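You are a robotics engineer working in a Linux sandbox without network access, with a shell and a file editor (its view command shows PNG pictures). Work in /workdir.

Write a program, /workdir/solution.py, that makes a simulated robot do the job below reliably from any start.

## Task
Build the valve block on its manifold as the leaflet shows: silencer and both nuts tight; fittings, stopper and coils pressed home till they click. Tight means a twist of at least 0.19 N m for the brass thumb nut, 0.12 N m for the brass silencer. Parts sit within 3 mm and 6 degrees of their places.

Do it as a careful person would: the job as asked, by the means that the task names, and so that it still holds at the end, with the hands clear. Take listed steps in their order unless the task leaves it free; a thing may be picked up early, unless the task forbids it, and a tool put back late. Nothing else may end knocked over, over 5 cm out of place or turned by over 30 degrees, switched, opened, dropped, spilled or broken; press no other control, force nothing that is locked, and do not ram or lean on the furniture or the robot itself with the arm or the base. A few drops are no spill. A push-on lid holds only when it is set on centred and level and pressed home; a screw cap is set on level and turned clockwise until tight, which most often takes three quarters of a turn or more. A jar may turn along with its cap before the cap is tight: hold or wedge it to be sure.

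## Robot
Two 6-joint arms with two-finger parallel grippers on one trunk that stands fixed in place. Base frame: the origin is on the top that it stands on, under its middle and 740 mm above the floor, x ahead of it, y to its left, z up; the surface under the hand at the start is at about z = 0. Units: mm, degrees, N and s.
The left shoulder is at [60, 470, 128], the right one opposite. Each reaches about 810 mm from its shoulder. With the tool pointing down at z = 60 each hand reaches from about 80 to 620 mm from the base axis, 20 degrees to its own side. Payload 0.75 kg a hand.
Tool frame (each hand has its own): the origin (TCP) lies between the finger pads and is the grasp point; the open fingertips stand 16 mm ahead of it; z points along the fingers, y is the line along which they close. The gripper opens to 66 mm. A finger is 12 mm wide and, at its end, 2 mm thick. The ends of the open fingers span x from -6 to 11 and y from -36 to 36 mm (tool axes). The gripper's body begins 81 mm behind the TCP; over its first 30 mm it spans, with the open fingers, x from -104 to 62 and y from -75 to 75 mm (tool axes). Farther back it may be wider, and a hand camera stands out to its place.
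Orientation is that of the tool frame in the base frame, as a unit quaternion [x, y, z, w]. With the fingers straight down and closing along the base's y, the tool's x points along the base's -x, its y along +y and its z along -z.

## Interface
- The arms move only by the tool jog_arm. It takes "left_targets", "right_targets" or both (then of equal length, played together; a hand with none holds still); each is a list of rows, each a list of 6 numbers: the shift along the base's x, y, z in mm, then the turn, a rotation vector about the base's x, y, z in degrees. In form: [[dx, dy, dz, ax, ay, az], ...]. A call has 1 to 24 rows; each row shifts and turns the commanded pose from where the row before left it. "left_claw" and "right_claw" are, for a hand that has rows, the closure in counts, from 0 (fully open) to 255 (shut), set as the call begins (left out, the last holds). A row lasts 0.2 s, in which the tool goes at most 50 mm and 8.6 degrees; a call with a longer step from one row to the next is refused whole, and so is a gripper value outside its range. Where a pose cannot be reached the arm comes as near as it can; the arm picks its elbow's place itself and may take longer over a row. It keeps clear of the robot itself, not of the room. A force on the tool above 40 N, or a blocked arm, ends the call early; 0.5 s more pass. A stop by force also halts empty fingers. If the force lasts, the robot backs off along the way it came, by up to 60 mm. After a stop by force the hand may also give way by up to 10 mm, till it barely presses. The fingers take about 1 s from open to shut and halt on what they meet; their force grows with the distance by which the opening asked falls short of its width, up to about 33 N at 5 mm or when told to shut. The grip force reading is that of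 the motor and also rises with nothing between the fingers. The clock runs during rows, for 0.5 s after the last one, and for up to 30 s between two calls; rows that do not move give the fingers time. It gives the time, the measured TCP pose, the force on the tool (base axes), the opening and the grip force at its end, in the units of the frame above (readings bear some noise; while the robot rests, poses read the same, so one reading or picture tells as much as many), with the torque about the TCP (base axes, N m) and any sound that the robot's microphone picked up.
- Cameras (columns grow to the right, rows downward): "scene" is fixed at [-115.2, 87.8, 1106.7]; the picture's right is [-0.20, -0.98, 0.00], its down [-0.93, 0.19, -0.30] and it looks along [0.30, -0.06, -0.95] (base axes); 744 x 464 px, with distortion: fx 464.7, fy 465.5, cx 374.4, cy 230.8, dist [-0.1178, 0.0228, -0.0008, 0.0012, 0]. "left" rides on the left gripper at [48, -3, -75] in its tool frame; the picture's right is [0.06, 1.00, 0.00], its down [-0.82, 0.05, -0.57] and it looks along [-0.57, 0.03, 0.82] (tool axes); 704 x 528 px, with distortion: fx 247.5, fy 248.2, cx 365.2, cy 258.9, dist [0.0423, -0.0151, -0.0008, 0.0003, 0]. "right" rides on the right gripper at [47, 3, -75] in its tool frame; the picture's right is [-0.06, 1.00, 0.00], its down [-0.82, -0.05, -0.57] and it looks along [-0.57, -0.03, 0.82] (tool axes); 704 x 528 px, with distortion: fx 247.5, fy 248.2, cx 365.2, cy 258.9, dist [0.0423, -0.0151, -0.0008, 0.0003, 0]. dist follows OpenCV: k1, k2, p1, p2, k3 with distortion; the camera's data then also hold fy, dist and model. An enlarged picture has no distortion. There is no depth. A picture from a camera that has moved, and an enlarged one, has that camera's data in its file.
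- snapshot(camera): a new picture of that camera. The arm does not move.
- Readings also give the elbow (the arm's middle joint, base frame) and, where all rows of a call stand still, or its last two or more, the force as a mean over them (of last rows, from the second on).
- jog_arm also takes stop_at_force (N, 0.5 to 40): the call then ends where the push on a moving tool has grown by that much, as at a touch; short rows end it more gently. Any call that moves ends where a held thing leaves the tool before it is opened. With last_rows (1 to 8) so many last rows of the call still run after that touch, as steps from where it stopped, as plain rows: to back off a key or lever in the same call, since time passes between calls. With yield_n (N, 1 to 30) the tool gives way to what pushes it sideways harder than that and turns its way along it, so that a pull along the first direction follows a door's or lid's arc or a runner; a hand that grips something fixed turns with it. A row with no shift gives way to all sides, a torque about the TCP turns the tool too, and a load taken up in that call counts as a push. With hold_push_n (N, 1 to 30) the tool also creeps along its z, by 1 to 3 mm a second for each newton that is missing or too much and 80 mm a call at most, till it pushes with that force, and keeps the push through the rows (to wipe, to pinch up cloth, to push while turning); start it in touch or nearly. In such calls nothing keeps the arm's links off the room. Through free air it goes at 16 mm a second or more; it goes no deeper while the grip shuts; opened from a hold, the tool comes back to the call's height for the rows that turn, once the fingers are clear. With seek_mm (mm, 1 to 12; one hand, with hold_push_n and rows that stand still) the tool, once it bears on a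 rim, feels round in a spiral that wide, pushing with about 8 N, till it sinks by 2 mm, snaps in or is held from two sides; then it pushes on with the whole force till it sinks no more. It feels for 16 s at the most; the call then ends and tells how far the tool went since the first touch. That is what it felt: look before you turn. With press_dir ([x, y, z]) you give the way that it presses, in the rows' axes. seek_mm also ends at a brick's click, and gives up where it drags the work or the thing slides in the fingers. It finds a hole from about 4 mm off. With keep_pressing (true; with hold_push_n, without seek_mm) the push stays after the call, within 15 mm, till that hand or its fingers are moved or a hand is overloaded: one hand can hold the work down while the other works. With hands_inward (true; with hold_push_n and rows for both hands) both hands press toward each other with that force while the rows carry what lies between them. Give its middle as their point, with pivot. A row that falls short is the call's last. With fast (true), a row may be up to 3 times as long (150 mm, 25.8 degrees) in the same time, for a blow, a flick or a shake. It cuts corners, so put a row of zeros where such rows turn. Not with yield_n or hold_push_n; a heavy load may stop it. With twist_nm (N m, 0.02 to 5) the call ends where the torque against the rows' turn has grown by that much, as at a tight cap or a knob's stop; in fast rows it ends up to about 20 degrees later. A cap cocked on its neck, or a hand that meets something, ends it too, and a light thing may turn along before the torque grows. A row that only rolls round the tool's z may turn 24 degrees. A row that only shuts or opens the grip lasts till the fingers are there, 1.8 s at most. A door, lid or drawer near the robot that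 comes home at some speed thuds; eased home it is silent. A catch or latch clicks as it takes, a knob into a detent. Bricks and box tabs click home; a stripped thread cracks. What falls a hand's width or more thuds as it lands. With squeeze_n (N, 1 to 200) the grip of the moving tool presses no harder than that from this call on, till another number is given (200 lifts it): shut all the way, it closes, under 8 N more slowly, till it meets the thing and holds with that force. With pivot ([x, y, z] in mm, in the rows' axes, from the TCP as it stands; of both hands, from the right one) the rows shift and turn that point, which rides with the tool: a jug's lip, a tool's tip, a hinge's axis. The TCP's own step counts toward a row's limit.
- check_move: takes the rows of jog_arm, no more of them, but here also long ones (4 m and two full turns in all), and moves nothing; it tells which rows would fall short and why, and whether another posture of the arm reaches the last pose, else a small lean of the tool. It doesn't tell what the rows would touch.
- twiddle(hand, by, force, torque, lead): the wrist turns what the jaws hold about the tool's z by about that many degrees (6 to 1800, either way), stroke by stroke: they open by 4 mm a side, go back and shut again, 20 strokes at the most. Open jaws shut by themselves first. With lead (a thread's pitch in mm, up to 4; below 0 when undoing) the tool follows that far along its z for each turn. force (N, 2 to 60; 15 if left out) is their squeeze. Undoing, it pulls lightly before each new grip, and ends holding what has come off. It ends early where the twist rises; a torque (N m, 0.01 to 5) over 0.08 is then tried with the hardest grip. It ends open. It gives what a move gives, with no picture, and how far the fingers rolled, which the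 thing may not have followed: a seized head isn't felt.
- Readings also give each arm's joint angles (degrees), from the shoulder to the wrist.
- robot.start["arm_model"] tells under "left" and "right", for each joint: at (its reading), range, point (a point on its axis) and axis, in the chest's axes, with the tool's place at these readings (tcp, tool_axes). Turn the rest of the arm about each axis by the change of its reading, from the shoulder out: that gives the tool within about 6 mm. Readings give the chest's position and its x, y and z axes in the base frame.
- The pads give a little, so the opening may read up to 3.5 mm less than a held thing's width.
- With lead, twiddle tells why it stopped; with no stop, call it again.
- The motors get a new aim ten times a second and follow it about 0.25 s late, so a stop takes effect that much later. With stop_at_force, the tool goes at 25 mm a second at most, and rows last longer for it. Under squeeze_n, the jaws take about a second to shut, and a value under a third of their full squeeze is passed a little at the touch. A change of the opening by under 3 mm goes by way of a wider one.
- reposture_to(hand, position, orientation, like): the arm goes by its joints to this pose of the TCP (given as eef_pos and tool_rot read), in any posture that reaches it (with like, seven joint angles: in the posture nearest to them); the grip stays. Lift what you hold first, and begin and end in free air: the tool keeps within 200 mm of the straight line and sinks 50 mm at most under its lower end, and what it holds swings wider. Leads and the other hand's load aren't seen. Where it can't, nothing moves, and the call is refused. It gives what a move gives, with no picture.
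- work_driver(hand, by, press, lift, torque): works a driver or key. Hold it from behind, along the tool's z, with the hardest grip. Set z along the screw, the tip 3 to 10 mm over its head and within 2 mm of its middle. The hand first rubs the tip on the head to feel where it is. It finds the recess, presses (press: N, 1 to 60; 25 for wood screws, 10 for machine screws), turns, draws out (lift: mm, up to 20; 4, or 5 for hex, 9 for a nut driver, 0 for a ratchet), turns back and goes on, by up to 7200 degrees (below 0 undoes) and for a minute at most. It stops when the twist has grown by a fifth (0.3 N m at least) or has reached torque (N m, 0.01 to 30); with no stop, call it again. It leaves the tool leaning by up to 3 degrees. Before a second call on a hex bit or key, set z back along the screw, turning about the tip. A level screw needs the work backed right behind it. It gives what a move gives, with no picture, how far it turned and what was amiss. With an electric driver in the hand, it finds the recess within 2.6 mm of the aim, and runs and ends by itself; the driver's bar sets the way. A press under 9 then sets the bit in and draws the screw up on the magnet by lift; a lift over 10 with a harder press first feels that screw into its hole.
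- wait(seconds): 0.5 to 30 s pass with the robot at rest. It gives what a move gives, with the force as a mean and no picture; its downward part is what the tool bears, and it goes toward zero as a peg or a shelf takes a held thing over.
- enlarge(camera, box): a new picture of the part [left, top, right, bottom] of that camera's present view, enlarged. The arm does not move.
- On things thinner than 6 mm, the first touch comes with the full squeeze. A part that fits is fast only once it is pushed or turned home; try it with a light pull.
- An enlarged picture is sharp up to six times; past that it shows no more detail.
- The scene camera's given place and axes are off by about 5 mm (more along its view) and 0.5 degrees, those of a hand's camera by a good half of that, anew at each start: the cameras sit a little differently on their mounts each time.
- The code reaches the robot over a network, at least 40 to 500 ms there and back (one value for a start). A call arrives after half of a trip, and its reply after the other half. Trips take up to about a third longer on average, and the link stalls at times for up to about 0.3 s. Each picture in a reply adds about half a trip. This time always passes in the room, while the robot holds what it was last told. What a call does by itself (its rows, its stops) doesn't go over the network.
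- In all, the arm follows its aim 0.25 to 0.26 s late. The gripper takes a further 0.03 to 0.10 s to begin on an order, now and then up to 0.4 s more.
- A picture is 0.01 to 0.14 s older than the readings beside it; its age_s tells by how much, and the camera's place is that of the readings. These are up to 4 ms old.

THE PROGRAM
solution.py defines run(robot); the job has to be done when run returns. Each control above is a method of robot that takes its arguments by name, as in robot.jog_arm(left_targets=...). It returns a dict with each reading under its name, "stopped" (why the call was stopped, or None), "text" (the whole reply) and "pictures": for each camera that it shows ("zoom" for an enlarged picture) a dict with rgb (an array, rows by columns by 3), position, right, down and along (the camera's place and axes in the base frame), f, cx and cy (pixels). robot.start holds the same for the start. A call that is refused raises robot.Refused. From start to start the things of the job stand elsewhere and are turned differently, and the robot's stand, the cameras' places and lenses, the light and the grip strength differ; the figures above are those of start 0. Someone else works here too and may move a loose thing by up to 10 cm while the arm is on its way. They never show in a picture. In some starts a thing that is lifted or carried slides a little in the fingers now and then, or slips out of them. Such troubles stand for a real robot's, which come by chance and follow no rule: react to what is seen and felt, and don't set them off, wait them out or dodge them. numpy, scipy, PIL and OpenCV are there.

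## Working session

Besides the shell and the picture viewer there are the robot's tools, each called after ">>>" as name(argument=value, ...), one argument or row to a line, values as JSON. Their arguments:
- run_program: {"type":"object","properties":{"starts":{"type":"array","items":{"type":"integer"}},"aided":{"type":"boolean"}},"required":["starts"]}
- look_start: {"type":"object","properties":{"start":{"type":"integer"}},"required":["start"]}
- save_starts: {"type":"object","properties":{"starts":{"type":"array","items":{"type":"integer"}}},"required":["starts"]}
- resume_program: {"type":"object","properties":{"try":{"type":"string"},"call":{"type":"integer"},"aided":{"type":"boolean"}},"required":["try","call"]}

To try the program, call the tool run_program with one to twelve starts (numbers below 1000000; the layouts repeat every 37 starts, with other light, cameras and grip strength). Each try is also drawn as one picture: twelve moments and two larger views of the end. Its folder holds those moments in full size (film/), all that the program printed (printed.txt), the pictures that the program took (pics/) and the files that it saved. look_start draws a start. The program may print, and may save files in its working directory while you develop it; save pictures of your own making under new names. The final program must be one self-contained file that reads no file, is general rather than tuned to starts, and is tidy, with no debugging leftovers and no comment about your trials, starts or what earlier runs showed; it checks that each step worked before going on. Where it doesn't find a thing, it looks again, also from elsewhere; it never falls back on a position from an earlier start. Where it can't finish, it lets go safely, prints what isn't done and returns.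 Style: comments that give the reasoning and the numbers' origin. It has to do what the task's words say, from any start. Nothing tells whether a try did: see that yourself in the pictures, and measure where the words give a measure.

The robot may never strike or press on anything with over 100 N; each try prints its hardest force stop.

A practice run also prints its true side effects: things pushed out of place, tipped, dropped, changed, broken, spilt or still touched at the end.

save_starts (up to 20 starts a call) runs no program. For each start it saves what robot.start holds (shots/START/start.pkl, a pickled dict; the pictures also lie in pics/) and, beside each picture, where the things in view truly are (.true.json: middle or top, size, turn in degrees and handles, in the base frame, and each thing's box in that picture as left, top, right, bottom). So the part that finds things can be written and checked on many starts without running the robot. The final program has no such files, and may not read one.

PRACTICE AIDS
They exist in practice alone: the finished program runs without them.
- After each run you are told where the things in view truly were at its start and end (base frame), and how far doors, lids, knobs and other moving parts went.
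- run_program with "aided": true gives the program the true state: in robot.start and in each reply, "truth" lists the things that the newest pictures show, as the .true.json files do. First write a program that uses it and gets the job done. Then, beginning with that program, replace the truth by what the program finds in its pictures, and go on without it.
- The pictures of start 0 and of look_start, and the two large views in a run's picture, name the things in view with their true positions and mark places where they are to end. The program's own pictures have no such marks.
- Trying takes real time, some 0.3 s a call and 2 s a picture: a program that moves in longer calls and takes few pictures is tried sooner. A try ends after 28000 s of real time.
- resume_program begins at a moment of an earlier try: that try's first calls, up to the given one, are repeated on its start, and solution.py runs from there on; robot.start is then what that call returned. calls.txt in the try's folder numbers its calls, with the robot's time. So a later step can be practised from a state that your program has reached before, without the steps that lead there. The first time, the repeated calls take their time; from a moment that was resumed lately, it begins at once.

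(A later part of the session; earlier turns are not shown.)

```bash
cd /workdir; cat src/f_find.py
```

```text
# ----------------------------------------------------------------------------------------------
# Finding the loose parts by their colours and shapes
# ----------------------------------------------------------------------------------------------

# Hue and its tolerance, in degrees, once the table's grey is divided out.
HUES = {"red": (0, 15), "orange": (25, 14), "bronze": (33, 15), "brass": (43, 16), "yellow": (52, 14),
        "green": (131, 40), "blue": (221, 28)}
WARM = ("orange", "bronze", "brass", "yellow")  # these overlap, so a blob of one may be any of them
# The flat tops of strap and rack are black, but with a sheen they are only a little darker than the table.
GREYS = ("black", "dark", "white")
FAMILIES = (WARM, ("red",), ("green",), ("blue",), ("black",), ("dark",), ("white",))
TABLE = Box((-75, 700), (-650, 610), (0, 30))  # the part of the table that the arms can reach


def ramp(x, zero, one):
    return np.clip((x - zero) / (one - zero), 0, 1)


def disc(diameter):
    return cv2.getStructuringElement(cv2.MORPH_ELLIPSE, (int(diameter) | 1,) * 2)


def stacked(view, shape, T):
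    """(colour, outline in pixels) of a shape's solids, the farthest first."""
    height, layers = carry(inv(T), view.T[:3, 3])[2], []
    for solid in sorted(shape.solids, key=lambda s: -abs(s.middle[2] - height)):
        outline = view.silhouette(solid, T)
        if outline is not None and solid.colour == "white":  # only its lit top is brighter than the table
            corners = carry(T, solid.corners)
            top = view.project(corners[np.argsort(corners[:, 2])[4:]]).astype(np.float32)
            layers += [(None, outline), ("white", cv2.convexHull(top)[:, 0])]
        elif outline is not None:
            layers.append((solid.colour, outline))
    return layers


def fill(canvas, polygon, value):
    cv2.fillPoly(canvas, [np.rint(polygon * 16).astype(np.int32)], value, cv2.LINE_8, 4)


class Blob:
    """A patch of one family of colours; cut tells that it may go on behind a finger or the picture's edge."""

    def __init__(self, family, outline, cut):
        self.family, self.cut = family, cut
        self.middle = (outline.min(0) + outline.max(0)) / 2
        self.size = np.linalg.norm(outline - self.middle, axis=1).max()


class Tints:
    """How much each pixel of a view looks like each of the parts' colours, from 0 to 1.

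    clear marks the pixels that may show the table or what is on it: not the fingers, the leaflet or
    the mast. robot marks those that may show the robot's other parts, which have no colour.
    """

    def __init__(self, view, screens, robot, things, grey=None):
        self.view = view
        self.clear = view.cover([(TABLE, np.eye(4))]) & ~view.cover(view.blockers, 1.0) & ~view.cover(screens, 1.0)
        self.robot = view.cover(robot, 3.0)
        self.scale = view.focal[0] / max(view.T[2, 3], 60)  # about so many pixels to the millimetre
        bare = self.clear & ~self.robot & ~view.cover(bodies_of(things), 4.0)
        shade = view.smooth / self.ground(bare, grey)
        hue, saturation, value = cv2.split(cv2.cvtColor(shade, cv2.COLOR_RGB2HSV))
        glare = ramp(view.smooth[..., 0], 232, 250)  # where red is clipped, warm colours pale and drift toward green
        vivid = ramp(saturation + 0.08 * glare, 0.18, 0.32) * ramp(value * saturation, 0.08, 0.16)
        self.plain = (ramp(saturation, 0.16, 0.1) * ramp(value, 0.6, 0.8) * ramp(value, 1.2, 1.08)).astype(np.float32)
        self.maps = {"black": ramp(value, 0.8, 0.55) * (1 - vivid), "dark": ramp(value, 0.94, 0.78) * (1 - vivid),
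                     "white": ramp(shade.min(-1), 1.05, 1.17)}
        self.maps = {colour: image * ~self.robot for colour, image in self.maps.items()}
        for colour, (middle, width) in HUES.items():
            off = wrap(hue - middle)
            off = np.where((off > 0) & (colour in WARM), off * (1 - 0.6 * glare), off)
            self.maps[colour] = vivid * np.exp(-np.square(np.square(off / width)))
        self.maps = {colour: (image * self.clear).astype(np.float32) for colour, image in self.maps.items()}

    def ground(self, bare, grey):
        """The table's colour under every pixel: a smooth mean of the pixels that are near it."""
        small = cv2.resize(self.view.smooth, None, fx=0.125, fy=0.125, interpolation=cv2.INTER_AREA) + 1
        bare = cv2.resize(bare.astype(np.float32), small.shape[1::-1], interpolation=cv2.INTER_AREA) > 0.9
        enough = bare.mean() > 0.05 or grey is None and bare.any()
        ground = self.grey = np.median(small[bare], 0) if enough else np.median(small, (0, 1)) if grey is None else grey
        blur = float(np.clip(6 * self.scale, 3, 20))
        for near in (0.25, 0.18, 0.13, 0.1):
            weight = (bare * np.exp(-(abs(np.log(small / ground)).max(-1) / near) ** 2)).astype(np.float32)[..., None]
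            ground = ((cv2.GaussianBlur(small * weight, (0, 0), blur) + 0.01 * self.grey)
                      / (cv2.GaussianBlur(weight, (0, 0), blur)[..., None] + 0.01))
        return cv2.resize(ground.astype(np.float32), tuple(self.view.size))

    def confirms(self, thing, others):
        """The share of a thing that should show, and of that the shares in its colour and in the table's."""
        layers = stacked(self.view, thing.shape, thing.T)
        if not layers or not any(self.view.inside(outline).any() for _, outline in layers):
            return 0.0, 0.0, 0.0
        canvas = np.zeros(self.clear.shape, np.uint8)
        for k, (_, outline) in enumerate(layers):
            fill(canvas, outline, k + 1)
        whole = cv2.contourArea(cv2.convexHull(np.vstack([outline for _, outline in layers]).astype(np.float32)))
        near = [other for other in others if norm(other.middle() - thing.middle()) < other.shape.radius + 70 and other is not thing]
        canvas[~self.clear | self.robot | self.view.cover(bodies_of([t for t in near if t.middle()[2] > thing.T[2, 3] - 3]))] = 0
        seen = [cv2.dilate(self.maps[colour], disc(4 * self.scale))[canvas == k + 1]
                for k, (colour, _) in enumerate(layers) if colour]
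        seen = np.concatenate(seen)
        if not len(seen):
            return 0.0, 0.0, 0.0
        return np.count_nonzero(canvas) / max(whole, 1), seen.mean(), self.plain[canvas > 0].mean()

    def unexplained(self, things):
        """The maps without what the known things account for."""
        # Anything has shadows and highlights; but the manifold's top is lit, so a black part on it shows.
        parts = self.view.cover(bodies_of([thing for thing in things if thing.shape is not MANIFOLD]), 3.0)
        manifold = [thing for thing in things if thing.shape is MANIFOLD]
        free = ~parts & ~self.view.cover(bodies_of(manifold), 4.0)
        top = self.view.cover([(MANIFOLD_TOP, thing.T) for thing in manifold]) & ~parts
        maps = {"white": self.maps["white"] * free, "black": self.maps["black"] * (free | top),
                "dark": self.maps["dark"] * free + self.maps["black"] * top}
        for family in FAMILIES[:4]:
            free = ~self.view.cover(bodies_of([thing for thing in things if set(thing.shape.colours) & set(family)]), 2.5)
            maps.update({colour: self.maps[colour] * free for colour in family})
        return maps

    def blobs(self, things):
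        """The patches of colour that no known thing explains."""
        maps, found = self.unexplained(things), []
        rim = cv2.erode(self.clear.astype(np.uint8), disc(5), borderValue=0) == 0
        for family in FAMILIES:
            # Holes in the manifold and shadows' cores are black too, but narrower than any black part.
            least = {"black": 14, "dark": 12, "white": 10}.get(family[0], 5)
            mask = (np.max([maps[colour] for colour in family], 0) > 0.6).astype(np.uint8)
            mask = cv2.morphologyEx(mask, cv2.MORPH_OPEN, disc(least * self.scale * 0.9))
            for outline in cv2.findContours(mask, cv2.RETR_EXTERNAL, cv2.CHAIN_APPROX_NONE)[0]:
                if len(outline) > 8:
                    found.append(Blob(family, self.view.on_level(outline[::3, 0], 15.0), rim[outline[:, 0, 1], outline[:, 0, 0]].any()))
        return found

    def match(self, maps, shape, T, reach):
        """Slide a shape by up to reach (mm) to where its colours fit best: (likeness, pose).

        Likeness is the share of its coloured faces that have their colour, less the share of a
        narrow band round it that has the colour too.
        """
        view, middle = self.view, carry(T, shape.middle)
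        cell = max(0.7, shape.radius / 45)
        zoom, at = 1 / (cell * view.scale_at(middle)), view.project(middle)
        layers = [(colour, (outline - at) * zoom) for colour, outline in stacked(view, shape, T)]
        if not layers:
            return -1.0, T
        half = np.minimum(np.ceil(np.max([abs(outline).max(0) for _, outline in layers], 0) + 4 / cell + 2), 300).astype(int)
        canvas = np.zeros(2 * half[::-1] + 1, np.uint8)
        for colour, outline in layers:
            fill(canvas, outline + half, 2 + shape.colours.index(colour) if colour else 1)
        band = (cv2.dilate(canvas, disc(8 / cell)) > 0) & (cv2.dilate((canvas > 1).astype(np.uint8), disc(3)) == 0)
        masks = [canvas == 2 + k for k in range(len(shape.colours))]
        areas = np.array([mask.sum() for mask in masks]) + 1e-3
        shares, slide = np.sqrt(areas) / np.sqrt(areas).sum(), int(reach / cell)
        warp, likeness = np.c_[np.eye(2) * zoom, half + slide - at * zoom], 0
        for colour, mask, area, share in zip(shape.colours, masks, areas, shares):
            window = cv2.warpAffine(maps[colour], warp, tuple(2 * (half + slide) + 1))
            spill = 0.5 if colour in ("black", "dark") else 1.0  # its own shadow lies round a black part
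            pattern = share * (mask / area - spill * band / (band.sum() + 1))
            if area < 1:  # a colour that this pose hides must not be there
                pattern = (canvas > 0) * -cell ** 2 / 100
            likeness = likeness + cv2.matchTemplate(window, pattern.astype(np.float32), cv2.TM_CCORR)
        row, column = np.unravel_index(likeness.argmax(), likeness.shape)
        there = view.on_level(at + (vec(column, row) - slide) / zoom, middle[2])[0]
        return float(likeness.max()), shifted(T, there - middle)


def fit_loose(view, kind, T, blockers, play=2.5):
    """Fit a part that rests at about T. A round one that lies may have tipped on to its thin end."""
    lying = kind.round and abs(T[2, 2]) < 0.5
    length = play * max(1, kind.shape.radius / 40) if abs(T[2, 1]) < 0.5 else play  # a bar's ends are less sure
    spin = 0.01 if kind.round and not lying else min(4.0, 120 * play / 2.5 / kind.shape.radius)
    along = rot(EZ * heading(T[:3, 2])) if lying else rot(EZ * (heading(T[:3, 1]) - 90))
    pivot = inv(T) @ pose(carry(T, kind.shape.middle), along)
    return Fit(view, kind.shape, T, (play, length, 1.5, 0.3, 4 if lying else 0.3, spin), blockers, pivot)


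class Finder:
    """Keeps the cell's list of loose parts true to what the hands' cameras show."""

    CELL = 20.0

    def __init__(self, cell, stock):
        self.cell, self.stock = cell, stock  # stock: how many there are of each kind
        grid = np.meshgrid(*[np.arange(a + 25, b - 20, self.CELL) for a, b in TABLE.ends[:2]], [15.0])
        self.spots = np.stack(grid, -1).reshape(-1, 3)
        self.doubt = np.ones(len(self.spots))  # how much each spot still wants looking at
        self.greys = {}
        self.fallen = set()  # the kinds of which one has been dropped

    def loose(self, kind=None):
        return [t for t in self.cell.things if isinstance(t, Part) and not t.seat and kind in (None, t.kind)]

    def missing(self, kind):
        return self.stock[kind] - sum(isinstance(t, Part) and t.kind is kind for t in self.cell.things)

    def standing(self):
        """The manifold and the parts that are not in a hand."""
        held = [arm.held for arm in self.cell.arms]
        return [t for t in self.cell.things if t is self.cell.manifold or isinstance(t, Part) and t not in held]

    def tints(self, arm, view):
        view.blockers = view.blockers + arm.load(arm.true_pose())
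        fixed = [thing for thing in self.cell.things if not isinstance(thing, Part) and thing is not self.cell.manifold]
        robot = bodies_of([thing for thing in fixed if thing.shape in (ARM_BASE, MAST_FOOT)])
        screens = bodies_of([thing for thing in fixed if thing.shape not in (ARM_BASE, MAST_FOOT)])
        tints = Tints(view, screens, robot + arm.bodies()[:1] + self.cell.other(arm).bodies(), self.standing(), self.greys.get(arm))
        self.greys[arm] = tints.grey
        return tints

    def suspect(self, point, radius, weight):
        self.doubt += weight * (np.linalg.norm((self.spots - point)[:, :2], axis=1) < radius)

    def forget(self, part):
        """A part is not where it was. Whoever moved it, it will not have gone much over 10 cm."""
        self.cell.things.remove(part)
        self.suspect(part.middle(), 130, 2.0)

    def lose(self, part):
        self.fallen.add(part.kind)
        self.forget(part)

    def observe(self, arm):
        """Take a wide picture, drop the parts that it belies and add those that it newly shows."""
        view = self.cell.look(arm)
        tints = self.tints(arm, view)
        self.doubt[self.shown(view, self.cell.things)] *= 0.1
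        for part in [part for part in self.loose() if part is not arm.held]:
            shown, agreement, bare = tints.confirms(part, self.standing())
            if shown > 0.55 and agreement < 0.55 and bare > 0.3 and view.scale_at(part.middle()) > 0.45:
                self.forget(part)
        tried, blobs = [], tints.blobs(self.standing())
        while blobs and len(tried) < 24:
            tried.append(min(blobs, key=lambda blob: norm(blob.middle - view.T[:3, 3])))
            if self.examine(arm, tints, tried[-1]):
                blobs = tints.blobs(self.standing())
            blobs = [blob for blob in blobs if not any(blob.family == t.family and norm(blob.middle - t.middle) < 10 for t in tried)]
        return tints

    def examine(self, arm, tints, blob):
        """Enlarge a blob and add the part that it is; if that fails, it is worth another look."""
        # Parts of one colour may touch and make one blob; but any piece of a black bar would pass for a coil.
        least = 0.6 * blob.size if blob.family[0] in GREYS else 0.3 * min(blob.size, 40)
        most = 2 * blob.size if blob.cut else 4 * blob.size + 5 * (blob.family == ("red",))
        kinds = [kind for kind in self.stock if set(kind.shape.colours) & set(blob.family)
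                 and least < kind.shape.radius < most and (self.missing(kind) > 0 or self.loose(kind) and kind not in (STRAP, RACK))]
        eye, part = tints.view.T[:3, 3], None
        if kinds and norm((eye - blob.middle)[:2]) < 1.4 * eye[2]:
            if tints.view.scale_at(blob.middle) < 1.5:
                radius = max(55, 1.3 * blob.size, 2.3 * max(kind.shape.radius for kind in kinds) - blob.size)
                tints = self.tints(arm, self.cell.look(arm, around(blob.middle, radius)))
            part, hope = self.identify(tints, kinds, blob)
            if not part:
                self.suspect(blob.middle, min(blob.size, 90) + 20, hope ** 4)
        if part:
            self.cell.things.append(part)
        return part

    def supports(self, kind, rest, middle):
        """Heights on which a part near middle may rest: the table, the manifold, the rack or its holes."""
        heights = [0.0]
        for thing in [self.cell.manifold] + self.loose(RACK):
            top, here = thing.shape.solids[0], carry(inv(thing.T), middle)
            if kind is not RACK and (abs(here - top.middle) < top.high - top.middle + 12)[:2].all():
                heights.append(thing.T[2, 3] + top.high[2])
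                if kind in (SILENCER, FITTING, STOPPER) and rest is kind.rests[0]:
                    heights.append(heights[-1] - kind.shape.solids[0].z[1])
        return heights

    def oddness(self, kind, rest):
        """How much more proof a rest needs: parts stand upright, unless they are slim or have fallen."""
        if rest is kind.rests[0]:
            return 0.0
        return 0.04 if kind in self.fallen or kind in (SILENCER, FITTING, STOPPER) and rest is kind.rests[1] else 0.14

    def solids_near(self, point, above):
        """The solids near a point that reach over a height, and so may hide what lies there."""
        near = bodies_of([thing for thing in self.standing() if norm(thing.middle() - point) < thing.shape.radius + 80])
        return [(solid, T) for solid, T in near if carry(T, solid.corners)[:, 2].max() > above]

    def identify(self, tints, kinds, blob):
        """The part of these kinds, however it lies, that explains a blob best, or None; and its score."""
        view, known, middle, size = tints.view, self.standing(), blob.middle, blob.size
        maps, pixel, trials = tints.unexplained(known), view.project(middle), []
        for kind in kinds:
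            reach = min(max(size, kind.shape.radius - 0.6 * size) + 6, kind.shape.radius + size)
            step = 15 if kind.shape.radius < 50 else 4
            for rest in kind.rests:
                upright = abs(rest[2, 2]) > 0.9
                yaws = [0] if kind.round and upright else range(0, 180 if upright and 180 in kind.turns else 360, step)
                for height in self.supports(kind, rest, middle):
                    spot = view.on_level(pixel, height + carry(rest, kind.shape.middle)[2])[0]
                    found = [tints.match(maps, kind.shape, pose((*spot[:2], height), rot(EZ * yaw)) @ rest, reach) for yaw in yaws]
                    found.sort(key=lambda match: -match[0])
                    turned = [match for match in found if angle_between(match[1][:3, 0] + match[1][:3, 2], found[0][1][:3, 0] + found[0][1][:3, 2]) > 70]
                    odd = self.oddness(kind, rest) + 0.03 * (height > 0)
                    trials += [(likeness - odd, odd, kind, T) for likeness, T in found[:1] + turned[:1]]
        trials.sort(key=lambda trial: -trial[0])
        best = (0.0, None)
        for likeness, odd, kind, T in trials[:6]:
            if likeness < max(0.4, trials[0][0] - 0.25):
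                break
            fit = fit_loose(view, kind, T, self.solids_near(middle, kind.shape.bottom(T) + 17))
            likeness = tints.match(maps, kind.shape, fit.T, 0)[0]
            whole = view.lookup(tints.clear, carry(fit.T, kind.shape.skin)).mean()
            if kind in (STRAP, RACK):  # a dark edge of the furniture looks like a bar too, but has no ends
                beyond = carry(fit.T, kind.shape.middle + np.outer((-1, 1), EY) * (kind.shape.radius + 9))
                whole *= (view.lookup(tints.clear, beyond) & (view.lookup(maps["black"], beyond) < 0.7)).all()
            score = likeness + fit.support - odd
            self.cell.note("  try", kind.name, likeness, fit.support, whole, blob.cut, fit.T)
            if score > best[0]:
                sure = likeness > 0.5 + 2 * odd and fit.support > 0.45 + odd and whole > 0.9 and not (blob.cut and odd and whole < 0.99)
                best = (score, Part(kind, fit.T) if sure else None)
        self.cell.note("blob", blob.family[0], blob.middle.round(), blob.size, best[1] and best[1].name)
        return best[1], best[0]

    def pinpoint(self, arm, part):
        """From close by, measure where a loose part is. If it does not fit its place, find it anew."""
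        self.observe(arm)
        if part not in self.cell.things:
            raise Changed("the %s is gone from its place" % part.name)
        view = self.cell.look(arm, around(part.middle(), part.shape.radius + 22))
        self.cell.things.remove(part)
        fit = fit_loose(view, part.kind, part.T, self.solids_near(part.middle(), part.shape.bottom(part.T) + 17))
        part.T, tints = fit.T, self.tints(arm, view)
        likeness = tints.match(tints.unexplained(self.standing()), part.shape, fit.T, 0)[0]
        self.cell.note("pinpoint", part.name, fit.support, likeness, fit.T, fit.change if fit.count else None)
        if fit.support < 0.75 or likeness < 0.6:
            found, score = self.identify(tints, [part.kind], Blob(part.shape.colours, around(part.middle(), 10), False))
            if found and score > likeness + fit.support + 0.05:
                part.T = found.T
            elif likeness + fit.support < 1.0:
                self.suspect(part.middle(), 130, 2.0)
                raise Changed("no %s is to be made out at its place" % part.name)
        self.cell.things.append(part)

    def shown(self, view, things):
        """Which spots a view shows well, with room for a whole part round each."""
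        eye = view.T[:3, 3]
        away = np.linalg.norm((self.spots - eye)[:, :2], axis=1)
        shown = (away < 1.1 * eye[2]) & (carry(inv(view.T), self.spots)[:, 2] > 60)
        tall = bodies_of([thing for thing in things if not isinstance(thing, Part) and thing.shape is not MANIFOLD])
        for offset in ((25, 0, 0), (-25, 0, 0), (0, 25, 0), (0, -25, 0)):
            points = self.spots[shown] + offset
            shown[shown] = view.inside(view.project(points)) & ~view.hidden(points, view.blockers, 1.0)
        shown[shown] = ~view.hidden(self.spots[shown] + EZ * 15, tall, 0.0)
        return shown

    def search(self, kinds, tries=24):
        """Look from one place after another until all the parts of these kinds are known."""
        cell, options = self.cell, []
        if all(self.missing(kind) <= 0 for kind in kinds):
            return True
        for arm in cell.arms:
            for x, y, roll in itertools.product(range(20, 621, 100), range(-60, 561, 120), (-60, 0, 60)):
                goal = cell.viewpoint(arm, vec(x, y * arm.side, 0), 330, roll, -5)
                if goal is not None:
                    options.append([arm, goal, self.shown(cell.lens(arm, goal, OPEN), cell.things), 1.0])
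        for _ in range(tries):
            def worth(option):  # doubt cleared, for the time that it takes (about 25 joint degrees a second)
                arm, goal, shown, fresh = option
                return fresh * self.doubt[shown].sum() / (5 + abs(goal - arm.q).max() / 25 + 5 * cell.in_the_way(arm))

            option = max(options, key=worth)
            option[3] *= 0.05
            option[0].set_claw(OPEN)
            cell.travel(*option[:2])
            self.observe(option[0])
            if all(self.missing(kind) <= 0 for kind in kinds):
                return True
        return False
```

```bash
cd /workdir; cat src/g_plan.py src/h_feel.py
```

```text
# ----------------------------------------------------------------------------------------------
# Choosing a hand and a grasp. Costs are in points; ten of them are about 25 degrees of lean.
# ----------------------------------------------------------------------------------------------

HOVER = 45.0  # the hand stops and looks this far over a grasp: the tallest part then passes under it


class Grasp:
    """The tool's pose G in a part's frame, and the part's width between the fingers."""

    def __init__(self, G, width, cost=0.0):
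        self.G, self.width, self.cost = G, width, cost
        self.lean = angle_between(G[:3, 2], -EZ)


@functools.cache
def grasps_of(kind):
    """The grasps of a kind. Those that lean past 55 degrees serve only for a part that has tumbled."""
    found, leans = [], sorted({*range(-55, 60, 5), *range(-165, 181, 15)})
    for closing, width, spots, lowest in kind.grips:
        for spot, lean, flip in itertools.product(spots, leans, (0,) if len(kind.turns) > 1 else (0, 180)):
            R = rot(EZ * closing) @ rot(EY * lean) @ rot(EZ * flip) @ DOWN
            # The tips go up to 7 mm past the spot; their corners, 6 mm aside, stay above lowest.
            room = (spot[2] - lowest - 6 * abs(np.sin(lean * RAD))) / max(np.cos(lean * RAD), 0.3)
            deepest = float(np.clip(room, 1.0, 7.0)) if abs(lean) < 58 else 6.0
            for past in sorted({deepest, min(deepest, 3.0)}):
                cost = 0.12 * norm(spot[:2]) + 0.6 * (deepest - past) + 3 * (width > 50)
                found.append(Grasp(pose(spot - R[:, 2] * (TIP - past), R), width, cost))
    return found


def stances(kind, T):
    """The poses that are the same as T, for a part that looks alike when turned."""
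    return T @ kind.spins


class Hold:
    """One way for an arm to have a grasp on a part at the pose T, with room for the given opening."""

    def __init__(self, arm, grasp, T, opening, cost):
        self.arm, self.grasp, self.T, self.opening, self.cost = arm, grasp, T, opening, cost
        self.tool = T @ grasp.G


class Holds:
    """All ways to have a part at a pose, by arm and grasp. The hand must also reach a place higher by rise.

    bound is what each costs at least, from the joints alone. The room round the hand takes longer
    to work out, so that is left until best is asked.
    """

    def __init__(self, planner, kind, T, room, rise=HOVER, slacks=(8, 5, 3), grasps=None, arms=None):
        self.room, self.rise, self.slacks, self.known = room, rise, slacks, {}
        self.grasps, self.arms = grasps or grasps_of(kind), arms or planner.cell.arms
        self.poses = stances(kind, T)
        tools = self.poses[None] @ np.array([grasp.G for grasp in self.grasps])[:, None]
        lean = np.arccos(np.clip(-tools[..., 2, 2], -1, 1)) / RAD
        tips = tools[..., 2, 3] + TIP * tools[..., 2, 2] - 6 * abs(tools[..., 2, 0])
        fit = (lean < 58) & (abs(tools[..., 2, 1]) < 0.13) & (tips > kind.shape.bottom(T) + 0.4)
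        tools, lean = tools[fit], lean[fit]
        self.costs = np.full((len(self.arms), *fit.shape), np.inf)
        for costs, arm in zip(self.costs, self.arms):
            low = arm.joints_for(tools)
            margin = np.minimum(arm.margin(low), arm.margin(arm.joints_for(pose(EZ * rise) @ tools)))
            # With the camera on the high side it looks straight down and hardly sees what is below a part.
            cost = lean * np.where(tools[:, 2, 0] > 0, 0.3, 0.15) + (lean / 25) ** 2 + 25 / np.maximum(margin, 1) + abs(low[:, 5]) / 90
            for failed in planner.failed[arm]:
                cost += 10 * (np.linalg.norm((tools - failed) * (2, 2, 2, 0.03), axis=(1, 2)) < 1.4)  # 25 degrees or 45 mm
            costs[fit] = np.where(margin > 3, cost, np.inf)
        self.costs += vec(*[grasp.cost / 2 for grasp in self.grasps])[:, None]
        self.bound = self.costs.min(-1)

    def best(self, index):
        """The cheapest hold for a flat index into bound, or None."""
        if index not in self.known:
            row, column = divmod(index, len(self.grasps))
            arm, grasp, costs, best = self.arms[row], self.grasps[column], self.costs[row, column], None
            for stance in np.argsort(costs):
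                if costs[stance] >= (best.cost if best else np.inf):
                    break
                tool = self.poses[stance] @ grasp.G
                tight, opening = self.tightness(tool, grasp.width)
                if costs[stance] + tight < (best.cost if best else np.inf) and self.allowed(arm, tool):
                    best = Hold(arm, grasp, self.poses[stance], opening, costs[stance] + tight)
            self.known[index], self.bound[row, column] = best, best.cost if best else np.inf
        return self.known[index]

    def tightness(self, tool, width):
        """The cost of a lack of room, and the opening that makes the best of it."""
        best = (np.inf, None)
        for k, slack in enumerate(self.slacks):
            opening = min(width + 2 * slack, OPEN)
            gap = self.room.clearance(tool, opening, cap=7.0, floor=-20.0)
            if gap > 1.5:
                best = min(best, ((7 - gap) ** 2 / 2.5 + 1.5 * k, opening))
            if not -5 < gap < 5.1:  # a smaller opening cannot do better
                break
        return best

    def allowed(self, arm, tool):
        """Near the arm's base or the mast, the controller has the last word."""
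        if norm((tool[:3, 3] - arm.chain.shoulder)[:2]) > 245 and norm(tool[:2, 3]) > 175:
            return True
        return all(arm.allows(arm.joints_for(shifted(tool, EZ * rise))) for rise in (0, self.rise))


def best_pair(first, second, limit=np.inf):
    """The arm and grasp that suit two places best: (cost, hold, hold), or (inf, None, None)."""
    bound, best = (first.bound + second.bound).ravel(), (np.inf, None, None)
    for index in np.argsort(bound):
        if bound[index] >= min(limit, best[0]):
            break
        there = second.best(index)
        here = there and first.best(index)
        if here and here.cost + there.cost < min(limit, best[0]):
            best = (here.cost + there.cost, here, there)
    return best


class Move:
    """Take a part by one hold and let it go by another: in its seat, or else on the table."""

    def __init__(self, cost, part=None, take=None, leave=None, home=False):
        self.cost, self.part, self.take, self.leave, self.home = cost, part, take, leave, home


class Planner:
    def __init__(self, cell):
        self.cell = cell
        self.failed = {arm: [] for arm in cell.arms}  # tool poses that came to nothing: others are tried first

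    def at_rest(self, part):
        return Holds(self, part.kind, part.T, self.cell.room(part, part.T))

    def at_seat(self, seat, part, **choice):
        """Holds at a seat. A leaning hand feels its way in less well, so lean costs more here."""
        S = self.cell.manifold.T @ seat.T
        holds = Holds(self, seat.kind, S, self.cell.room(part, S), seat.entry + 25, (3,), **choice)
        holds.costs += vec(*[0.4 * grasp.lean + (grasp.lean / 10) ** 2 for grasp in holds.grasps])[:, None]
        holds.bound = holds.costs.min(-1)
        return holds

    def spots(self, part, room, rests):
        """(cost, pose) of free places for a part on the table, in the middle where both arms reach."""
        kind, points, found = part.kind, np.vstack(room.clouds), []
        things = cKDTree(points[points[:, 2] < 150, :2])
        outline = kind.shape.skin[::max(1, len(kind.shape.skin) // 80)]
        for rest in rests:
            upright = abs(rest[2, 2]) > 0.9
            yaws = [0] if kind.round and upright else range(0, 180 if upright else 360, 30)
            for x, y, yaw in itertools.product(range(110, 481, 30), range(-240, 241, 30), yaws):
                T = pose((x, y, 0), rot(EZ * yaw)) @ rest
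                gap = things.query(carry(T, outline)[:, :2])[0].min()
                if gap > 18 and np.hypot(x, y) > 175 and np.hypot(x - 60, abs(y) - 470) > 250:
                    found.append((max(0, 45 - gap) ** 2 / 100 + norm(T[:3, 3] - self.cell.manifold.middle()) / 100, T))
        return [found[k] for k in np.random.default_rng(0).permutation(len(found))[:900]]

    def plan(self, parts, seat):
        """The best next move toward filling a seat with one of these parts."""
        ways, best = [], Move(np.inf)
        for part in parts:
            ways.append((part, self.at_rest(part), self.at_seat(seat, part)))
            cost, take, leave = best_pair(*ways[-1][1:], best.cost)
            best = Move(cost, part, take, leave, True) if take else best
        # Setting a part down to take it anew costs time, and a slim one may topple.
        detour = 22 if seat.kind in (SILENCER, FITTING, STOPPER) else 16
        for part, start, end in sorted(ways, key=lambda way: way[1].bound.min()):
            if start.bound.min() + end.bound.min() + detour + 4 < best.cost:
                best = self.by_table(part, start, end, detour, best)
        return best if best.part else self.make_way(parts)

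    def by_table(self, part, start, end, detour, best):
        """The best move to a spot from which the seat is easier, if it beats the move best.

        Where no spot leads to the seat, as for a part on its head, any that stands it more upright will do.
        """
        room, options = self.cell.room(part), []
        for cost, T in self.spots(part, room, part.kind.rests if tilt_of(part.T) > 30 else part.kind.rests[:1]):
            there, hopeless = Holds(self, part.kind, T, room), 200 + tilt_of(T) / 2
            bound = (start.bound + there.bound).min() + min((there.bound + end.bound).min(), hopeless)
            options.append((detour + cost + bound, detour + cost, there, hopeless))
        for bound, cost, there, hopeless in sorted(options, key=lambda option: option[0])[:150]:
            if bound >= best.cost:
                break
            first, take, leave = best_pair(start, there, best.cost - cost)
            if take:
                cost += first + min(best_pair(there, end, best.cost - cost - first)[0], hopeless)
                best = Move(cost, part, take, leave) if cost < best.cost else best
        return best

    def make_way(self, parts):
        """No hand gets at any of these parts: a move that takes a neighbour away."""
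        def distance(point):
            return min(norm(point - part.middle()) for part in parts)

        others = [thing for thing in self.cell.things if isinstance(thing, Part) and thing.kind.grips and not thing.seat]
        for other in sorted(others, key=lambda thing: distance(thing.middle()) - thing.shape.radius):
            if other not in parts and distance(other.middle()) < other.shape.radius + 110:
                room, start = self.cell.room(other), self.at_rest(other)
                for _, T in sorted(self.spots(other, room, other.kind.rests[:2]), key=lambda spot: spot[0] + tilt_of(spot[1])):
                    if distance(T[:3, 3]) > other.shape.radius + 120:
                        cost, take, leave = best_pair(start, Holds(self, other.kind, T, room), 60)
                        if take:
                            return Move(cost, other, take, leave)
        raise Trouble("no hand can get at the %s" % parts[0].name)

    def as_held(self, arm):
        """Narrows a choice of holds to the grasp that an arm has."""
        return {"arms": [arm], "grasps": [Grasp(inv(arm.hold), arm.width)]}

    def spot_for(self, arm, near):
        """A hold by which to set down what an arm has, however it has it, not far from a point."""
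        part, room, options = arm.held, self.cell.room(arm.held), []
        for cost, T in self.spots(part, room, part.kind.rests):
            holds = Holds(self, part.kind, T, room, **self.as_held(arm))
            options.append((cost + holds.bound.min() + tilt_of(T) / 3 + norm(T[:3, 3] - near) / 30, holds))
        for _, holds in sorted(options, key=lambda option: option[0]):
            if holds.best(0):
                return holds.best(0)
        raise Trouble("there is no place to set down the %s" % part.name)


# ----------------------------------------------------------------------------------------------
# Feeling a part into its place
# ----------------------------------------------------------------------------------------------

SHOULDER = vec(0, 1, 0, 0, 0, 0)
PUSH = 8.0  # N; the joints' friction takes about three of them
GUESSES = np.stack(np.meshgrid(*[np.arange(-4, 4.01, 0.2)] * 2), -1).reshape(-1, 2)  # where a hole may truly be


def swept(a, b):
    """How surely a stroke from a to b falls into a hole at each of the guesses; the play is about 0.4 mm."""
    along = np.clip((GUESSES - a) @ (b - a) / max((b - a) @ (b - a), 1e-9), 0, 1)
    return np.exp(-((GUESSES - a - along[:, None] * (b - a)) ** 2).sum(1) / 0.4 ** 2)


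class Probe:
    """Moves a frame that rides with the tool (hold) toward the pose goal, in touch with things.

    The big joints stick and then jump by millimetres. So the shoulder only bears down, and the
    light wrist joints steer: a millimetre costs them just 0.3 degrees of lean.
    """

    def __init__(self, arm, hold, goal):
        self.arm, self.hold, self.goal = arm, hold, goal

    def pose(self):
        return self.arm.true_pose() @ self.hold

    def miss(self):
        return step_between(self.goal, self.pose())

    def jacobian(self):
        return self.arm.chain.jacobian(self.arm.q + self.arm.offset, self.pose()[:3, 3])

    def sidestep(self, shift, yaw=0.0):
        """The change of the joints for a level shift and a turn about the upright."""
        step, joints = np.zeros(6), [1, 3, 4, 5]
        step[joints] = np.linalg.solve(self.jacobian()[[0, 1, 2, 5]][:, joints], np.r_[shift, 0, yaw])
        return step

    def pushing(self, force):
        arm = self.arm
        return arm.rest_aim(arm.q) + arm.push_aim(arm.q + arm.offset, -EZ * force, self.pose()[:3, 3])

    def send(self, aims):
        if not self.arm.send(aims):
            raise Trouble("the %s arm was stopped: %s" % (self.arm.hand, self.arm.why))

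    def push(self, force):
        self.send([self.pushing(force)] * 2)

    def go_over(self, height, pace):
        self.arm.line(shifted(self.goal @ inv(self.hold), EZ * height), pace)

    def centre(self, height, within, yaw_within):
        """Steer so that landing at this height will hit the goal. A dying shake frees the wrist of its friction."""
        for _ in range(3):
            slope, miss = self.jacobian()[:3, 1], self.miss()
            shift = -miss[:2] - slope[:2] * (height - miss[2]) / slope[2]
            if norm(shift) < within and abs(miss[5]) < yaw_within:
                break
            step = self.sidestep(shift, -miss[5] * (yaw_within < 90)) * (1 - SHOULDER)
            aim, shake = self.arm.rest_aim(self.arm.q + step), np.where(step < 0, -1, 1) * vec(0, 0, 0, 0.25, 0.2, 0.3)
            self.send([aim + shake * size * (-1) ** k for k, size in enumerate(np.linspace(1.8, 0.5, 6))] + [aim])

    def land(self, height):
        """Lower the shoulder alone, as if to go 3.5 mm under this height."""
        way = (self.miss()[2] - height + 3.5) / -self.jacobian()[2, 1]
        aim = self.arm.rest_aim(self.arm.q) + SHOULDER * STICK
        self.send([aim + SHOULDER * way * share for share in (0, 0.33, 0.66, 1)])

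    def feel(self, caught):
        """Drag the part to and fro until it sinks under the height caught; tell whether it did.

        Each stroke crosses the likeliest places not yet crossed. The aim runs ahead of the part
        on a leash, whose length adapts to the friction.
        """
        spread = (GUESSES ** 2).sum(1) / 2
        belief = np.exp(-spread / 0.9 ** 2) + 0.1 * np.exp(-spread / 1.8 ** 2)  # the cameras' errors, mostly and at worst
        strokes = [length * vec(np.cos(a), np.sin(a)) for a in np.arange(32) * np.pi / 16 for length in (1.5, 2.5, 3.5)]
        leash, drift = 2.0, np.zeros(2)
        self.push(PUSH)
        for _ in range(20):
            here = self.miss()[:2]
            if self.miss()[2] < caught or norm(here) > 7:
                break
            stroke = max(strokes, key=lambda way: belief @ swept(here, here + way) / (3 + norm(way)))
            aim, step = self.pushing(PUSH), self.sidestep(stroke + unit(stroke) * leash + drift)
            self.send([aim + step * share for share in (0.5, 0.75, 1)])
            short = here + stroke - self.miss()[:2]
            leash, drift = np.clip(leash + 0.5 * short @ unit(stroke), 0.5, 6), np.clip(drift + 0.25 * short, -2, 2)
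            belief *= 1 - 0.85 * swept(here, self.miss()[:2])
            self.arm.trace.append((*(here + stroke), *self.miss()[:3]))  # note
        return self.miss()[2] < caught and norm(self.miss()[:2]) < 7

    def sink(self, height):
        """Go straight down to this height, wherever the hole has put the part."""
        if self.miss()[2] > height + 0.5:
            self.arm.line(shifted(self.arm.true_pose(), EZ * (height - self.miss()[2])), 4)

    def press(self, forces, done):
        """Push ever harder until done(), or until the hand skids."""
        start = self.miss()
        for force in forces:
            if done() or norm((self.miss() - start)[:2]) > 3.5:
                break
            self.push(force)

    def relax(self):
        self.send([self.arm.rest_aim(self.arm.q)] * 2)
```

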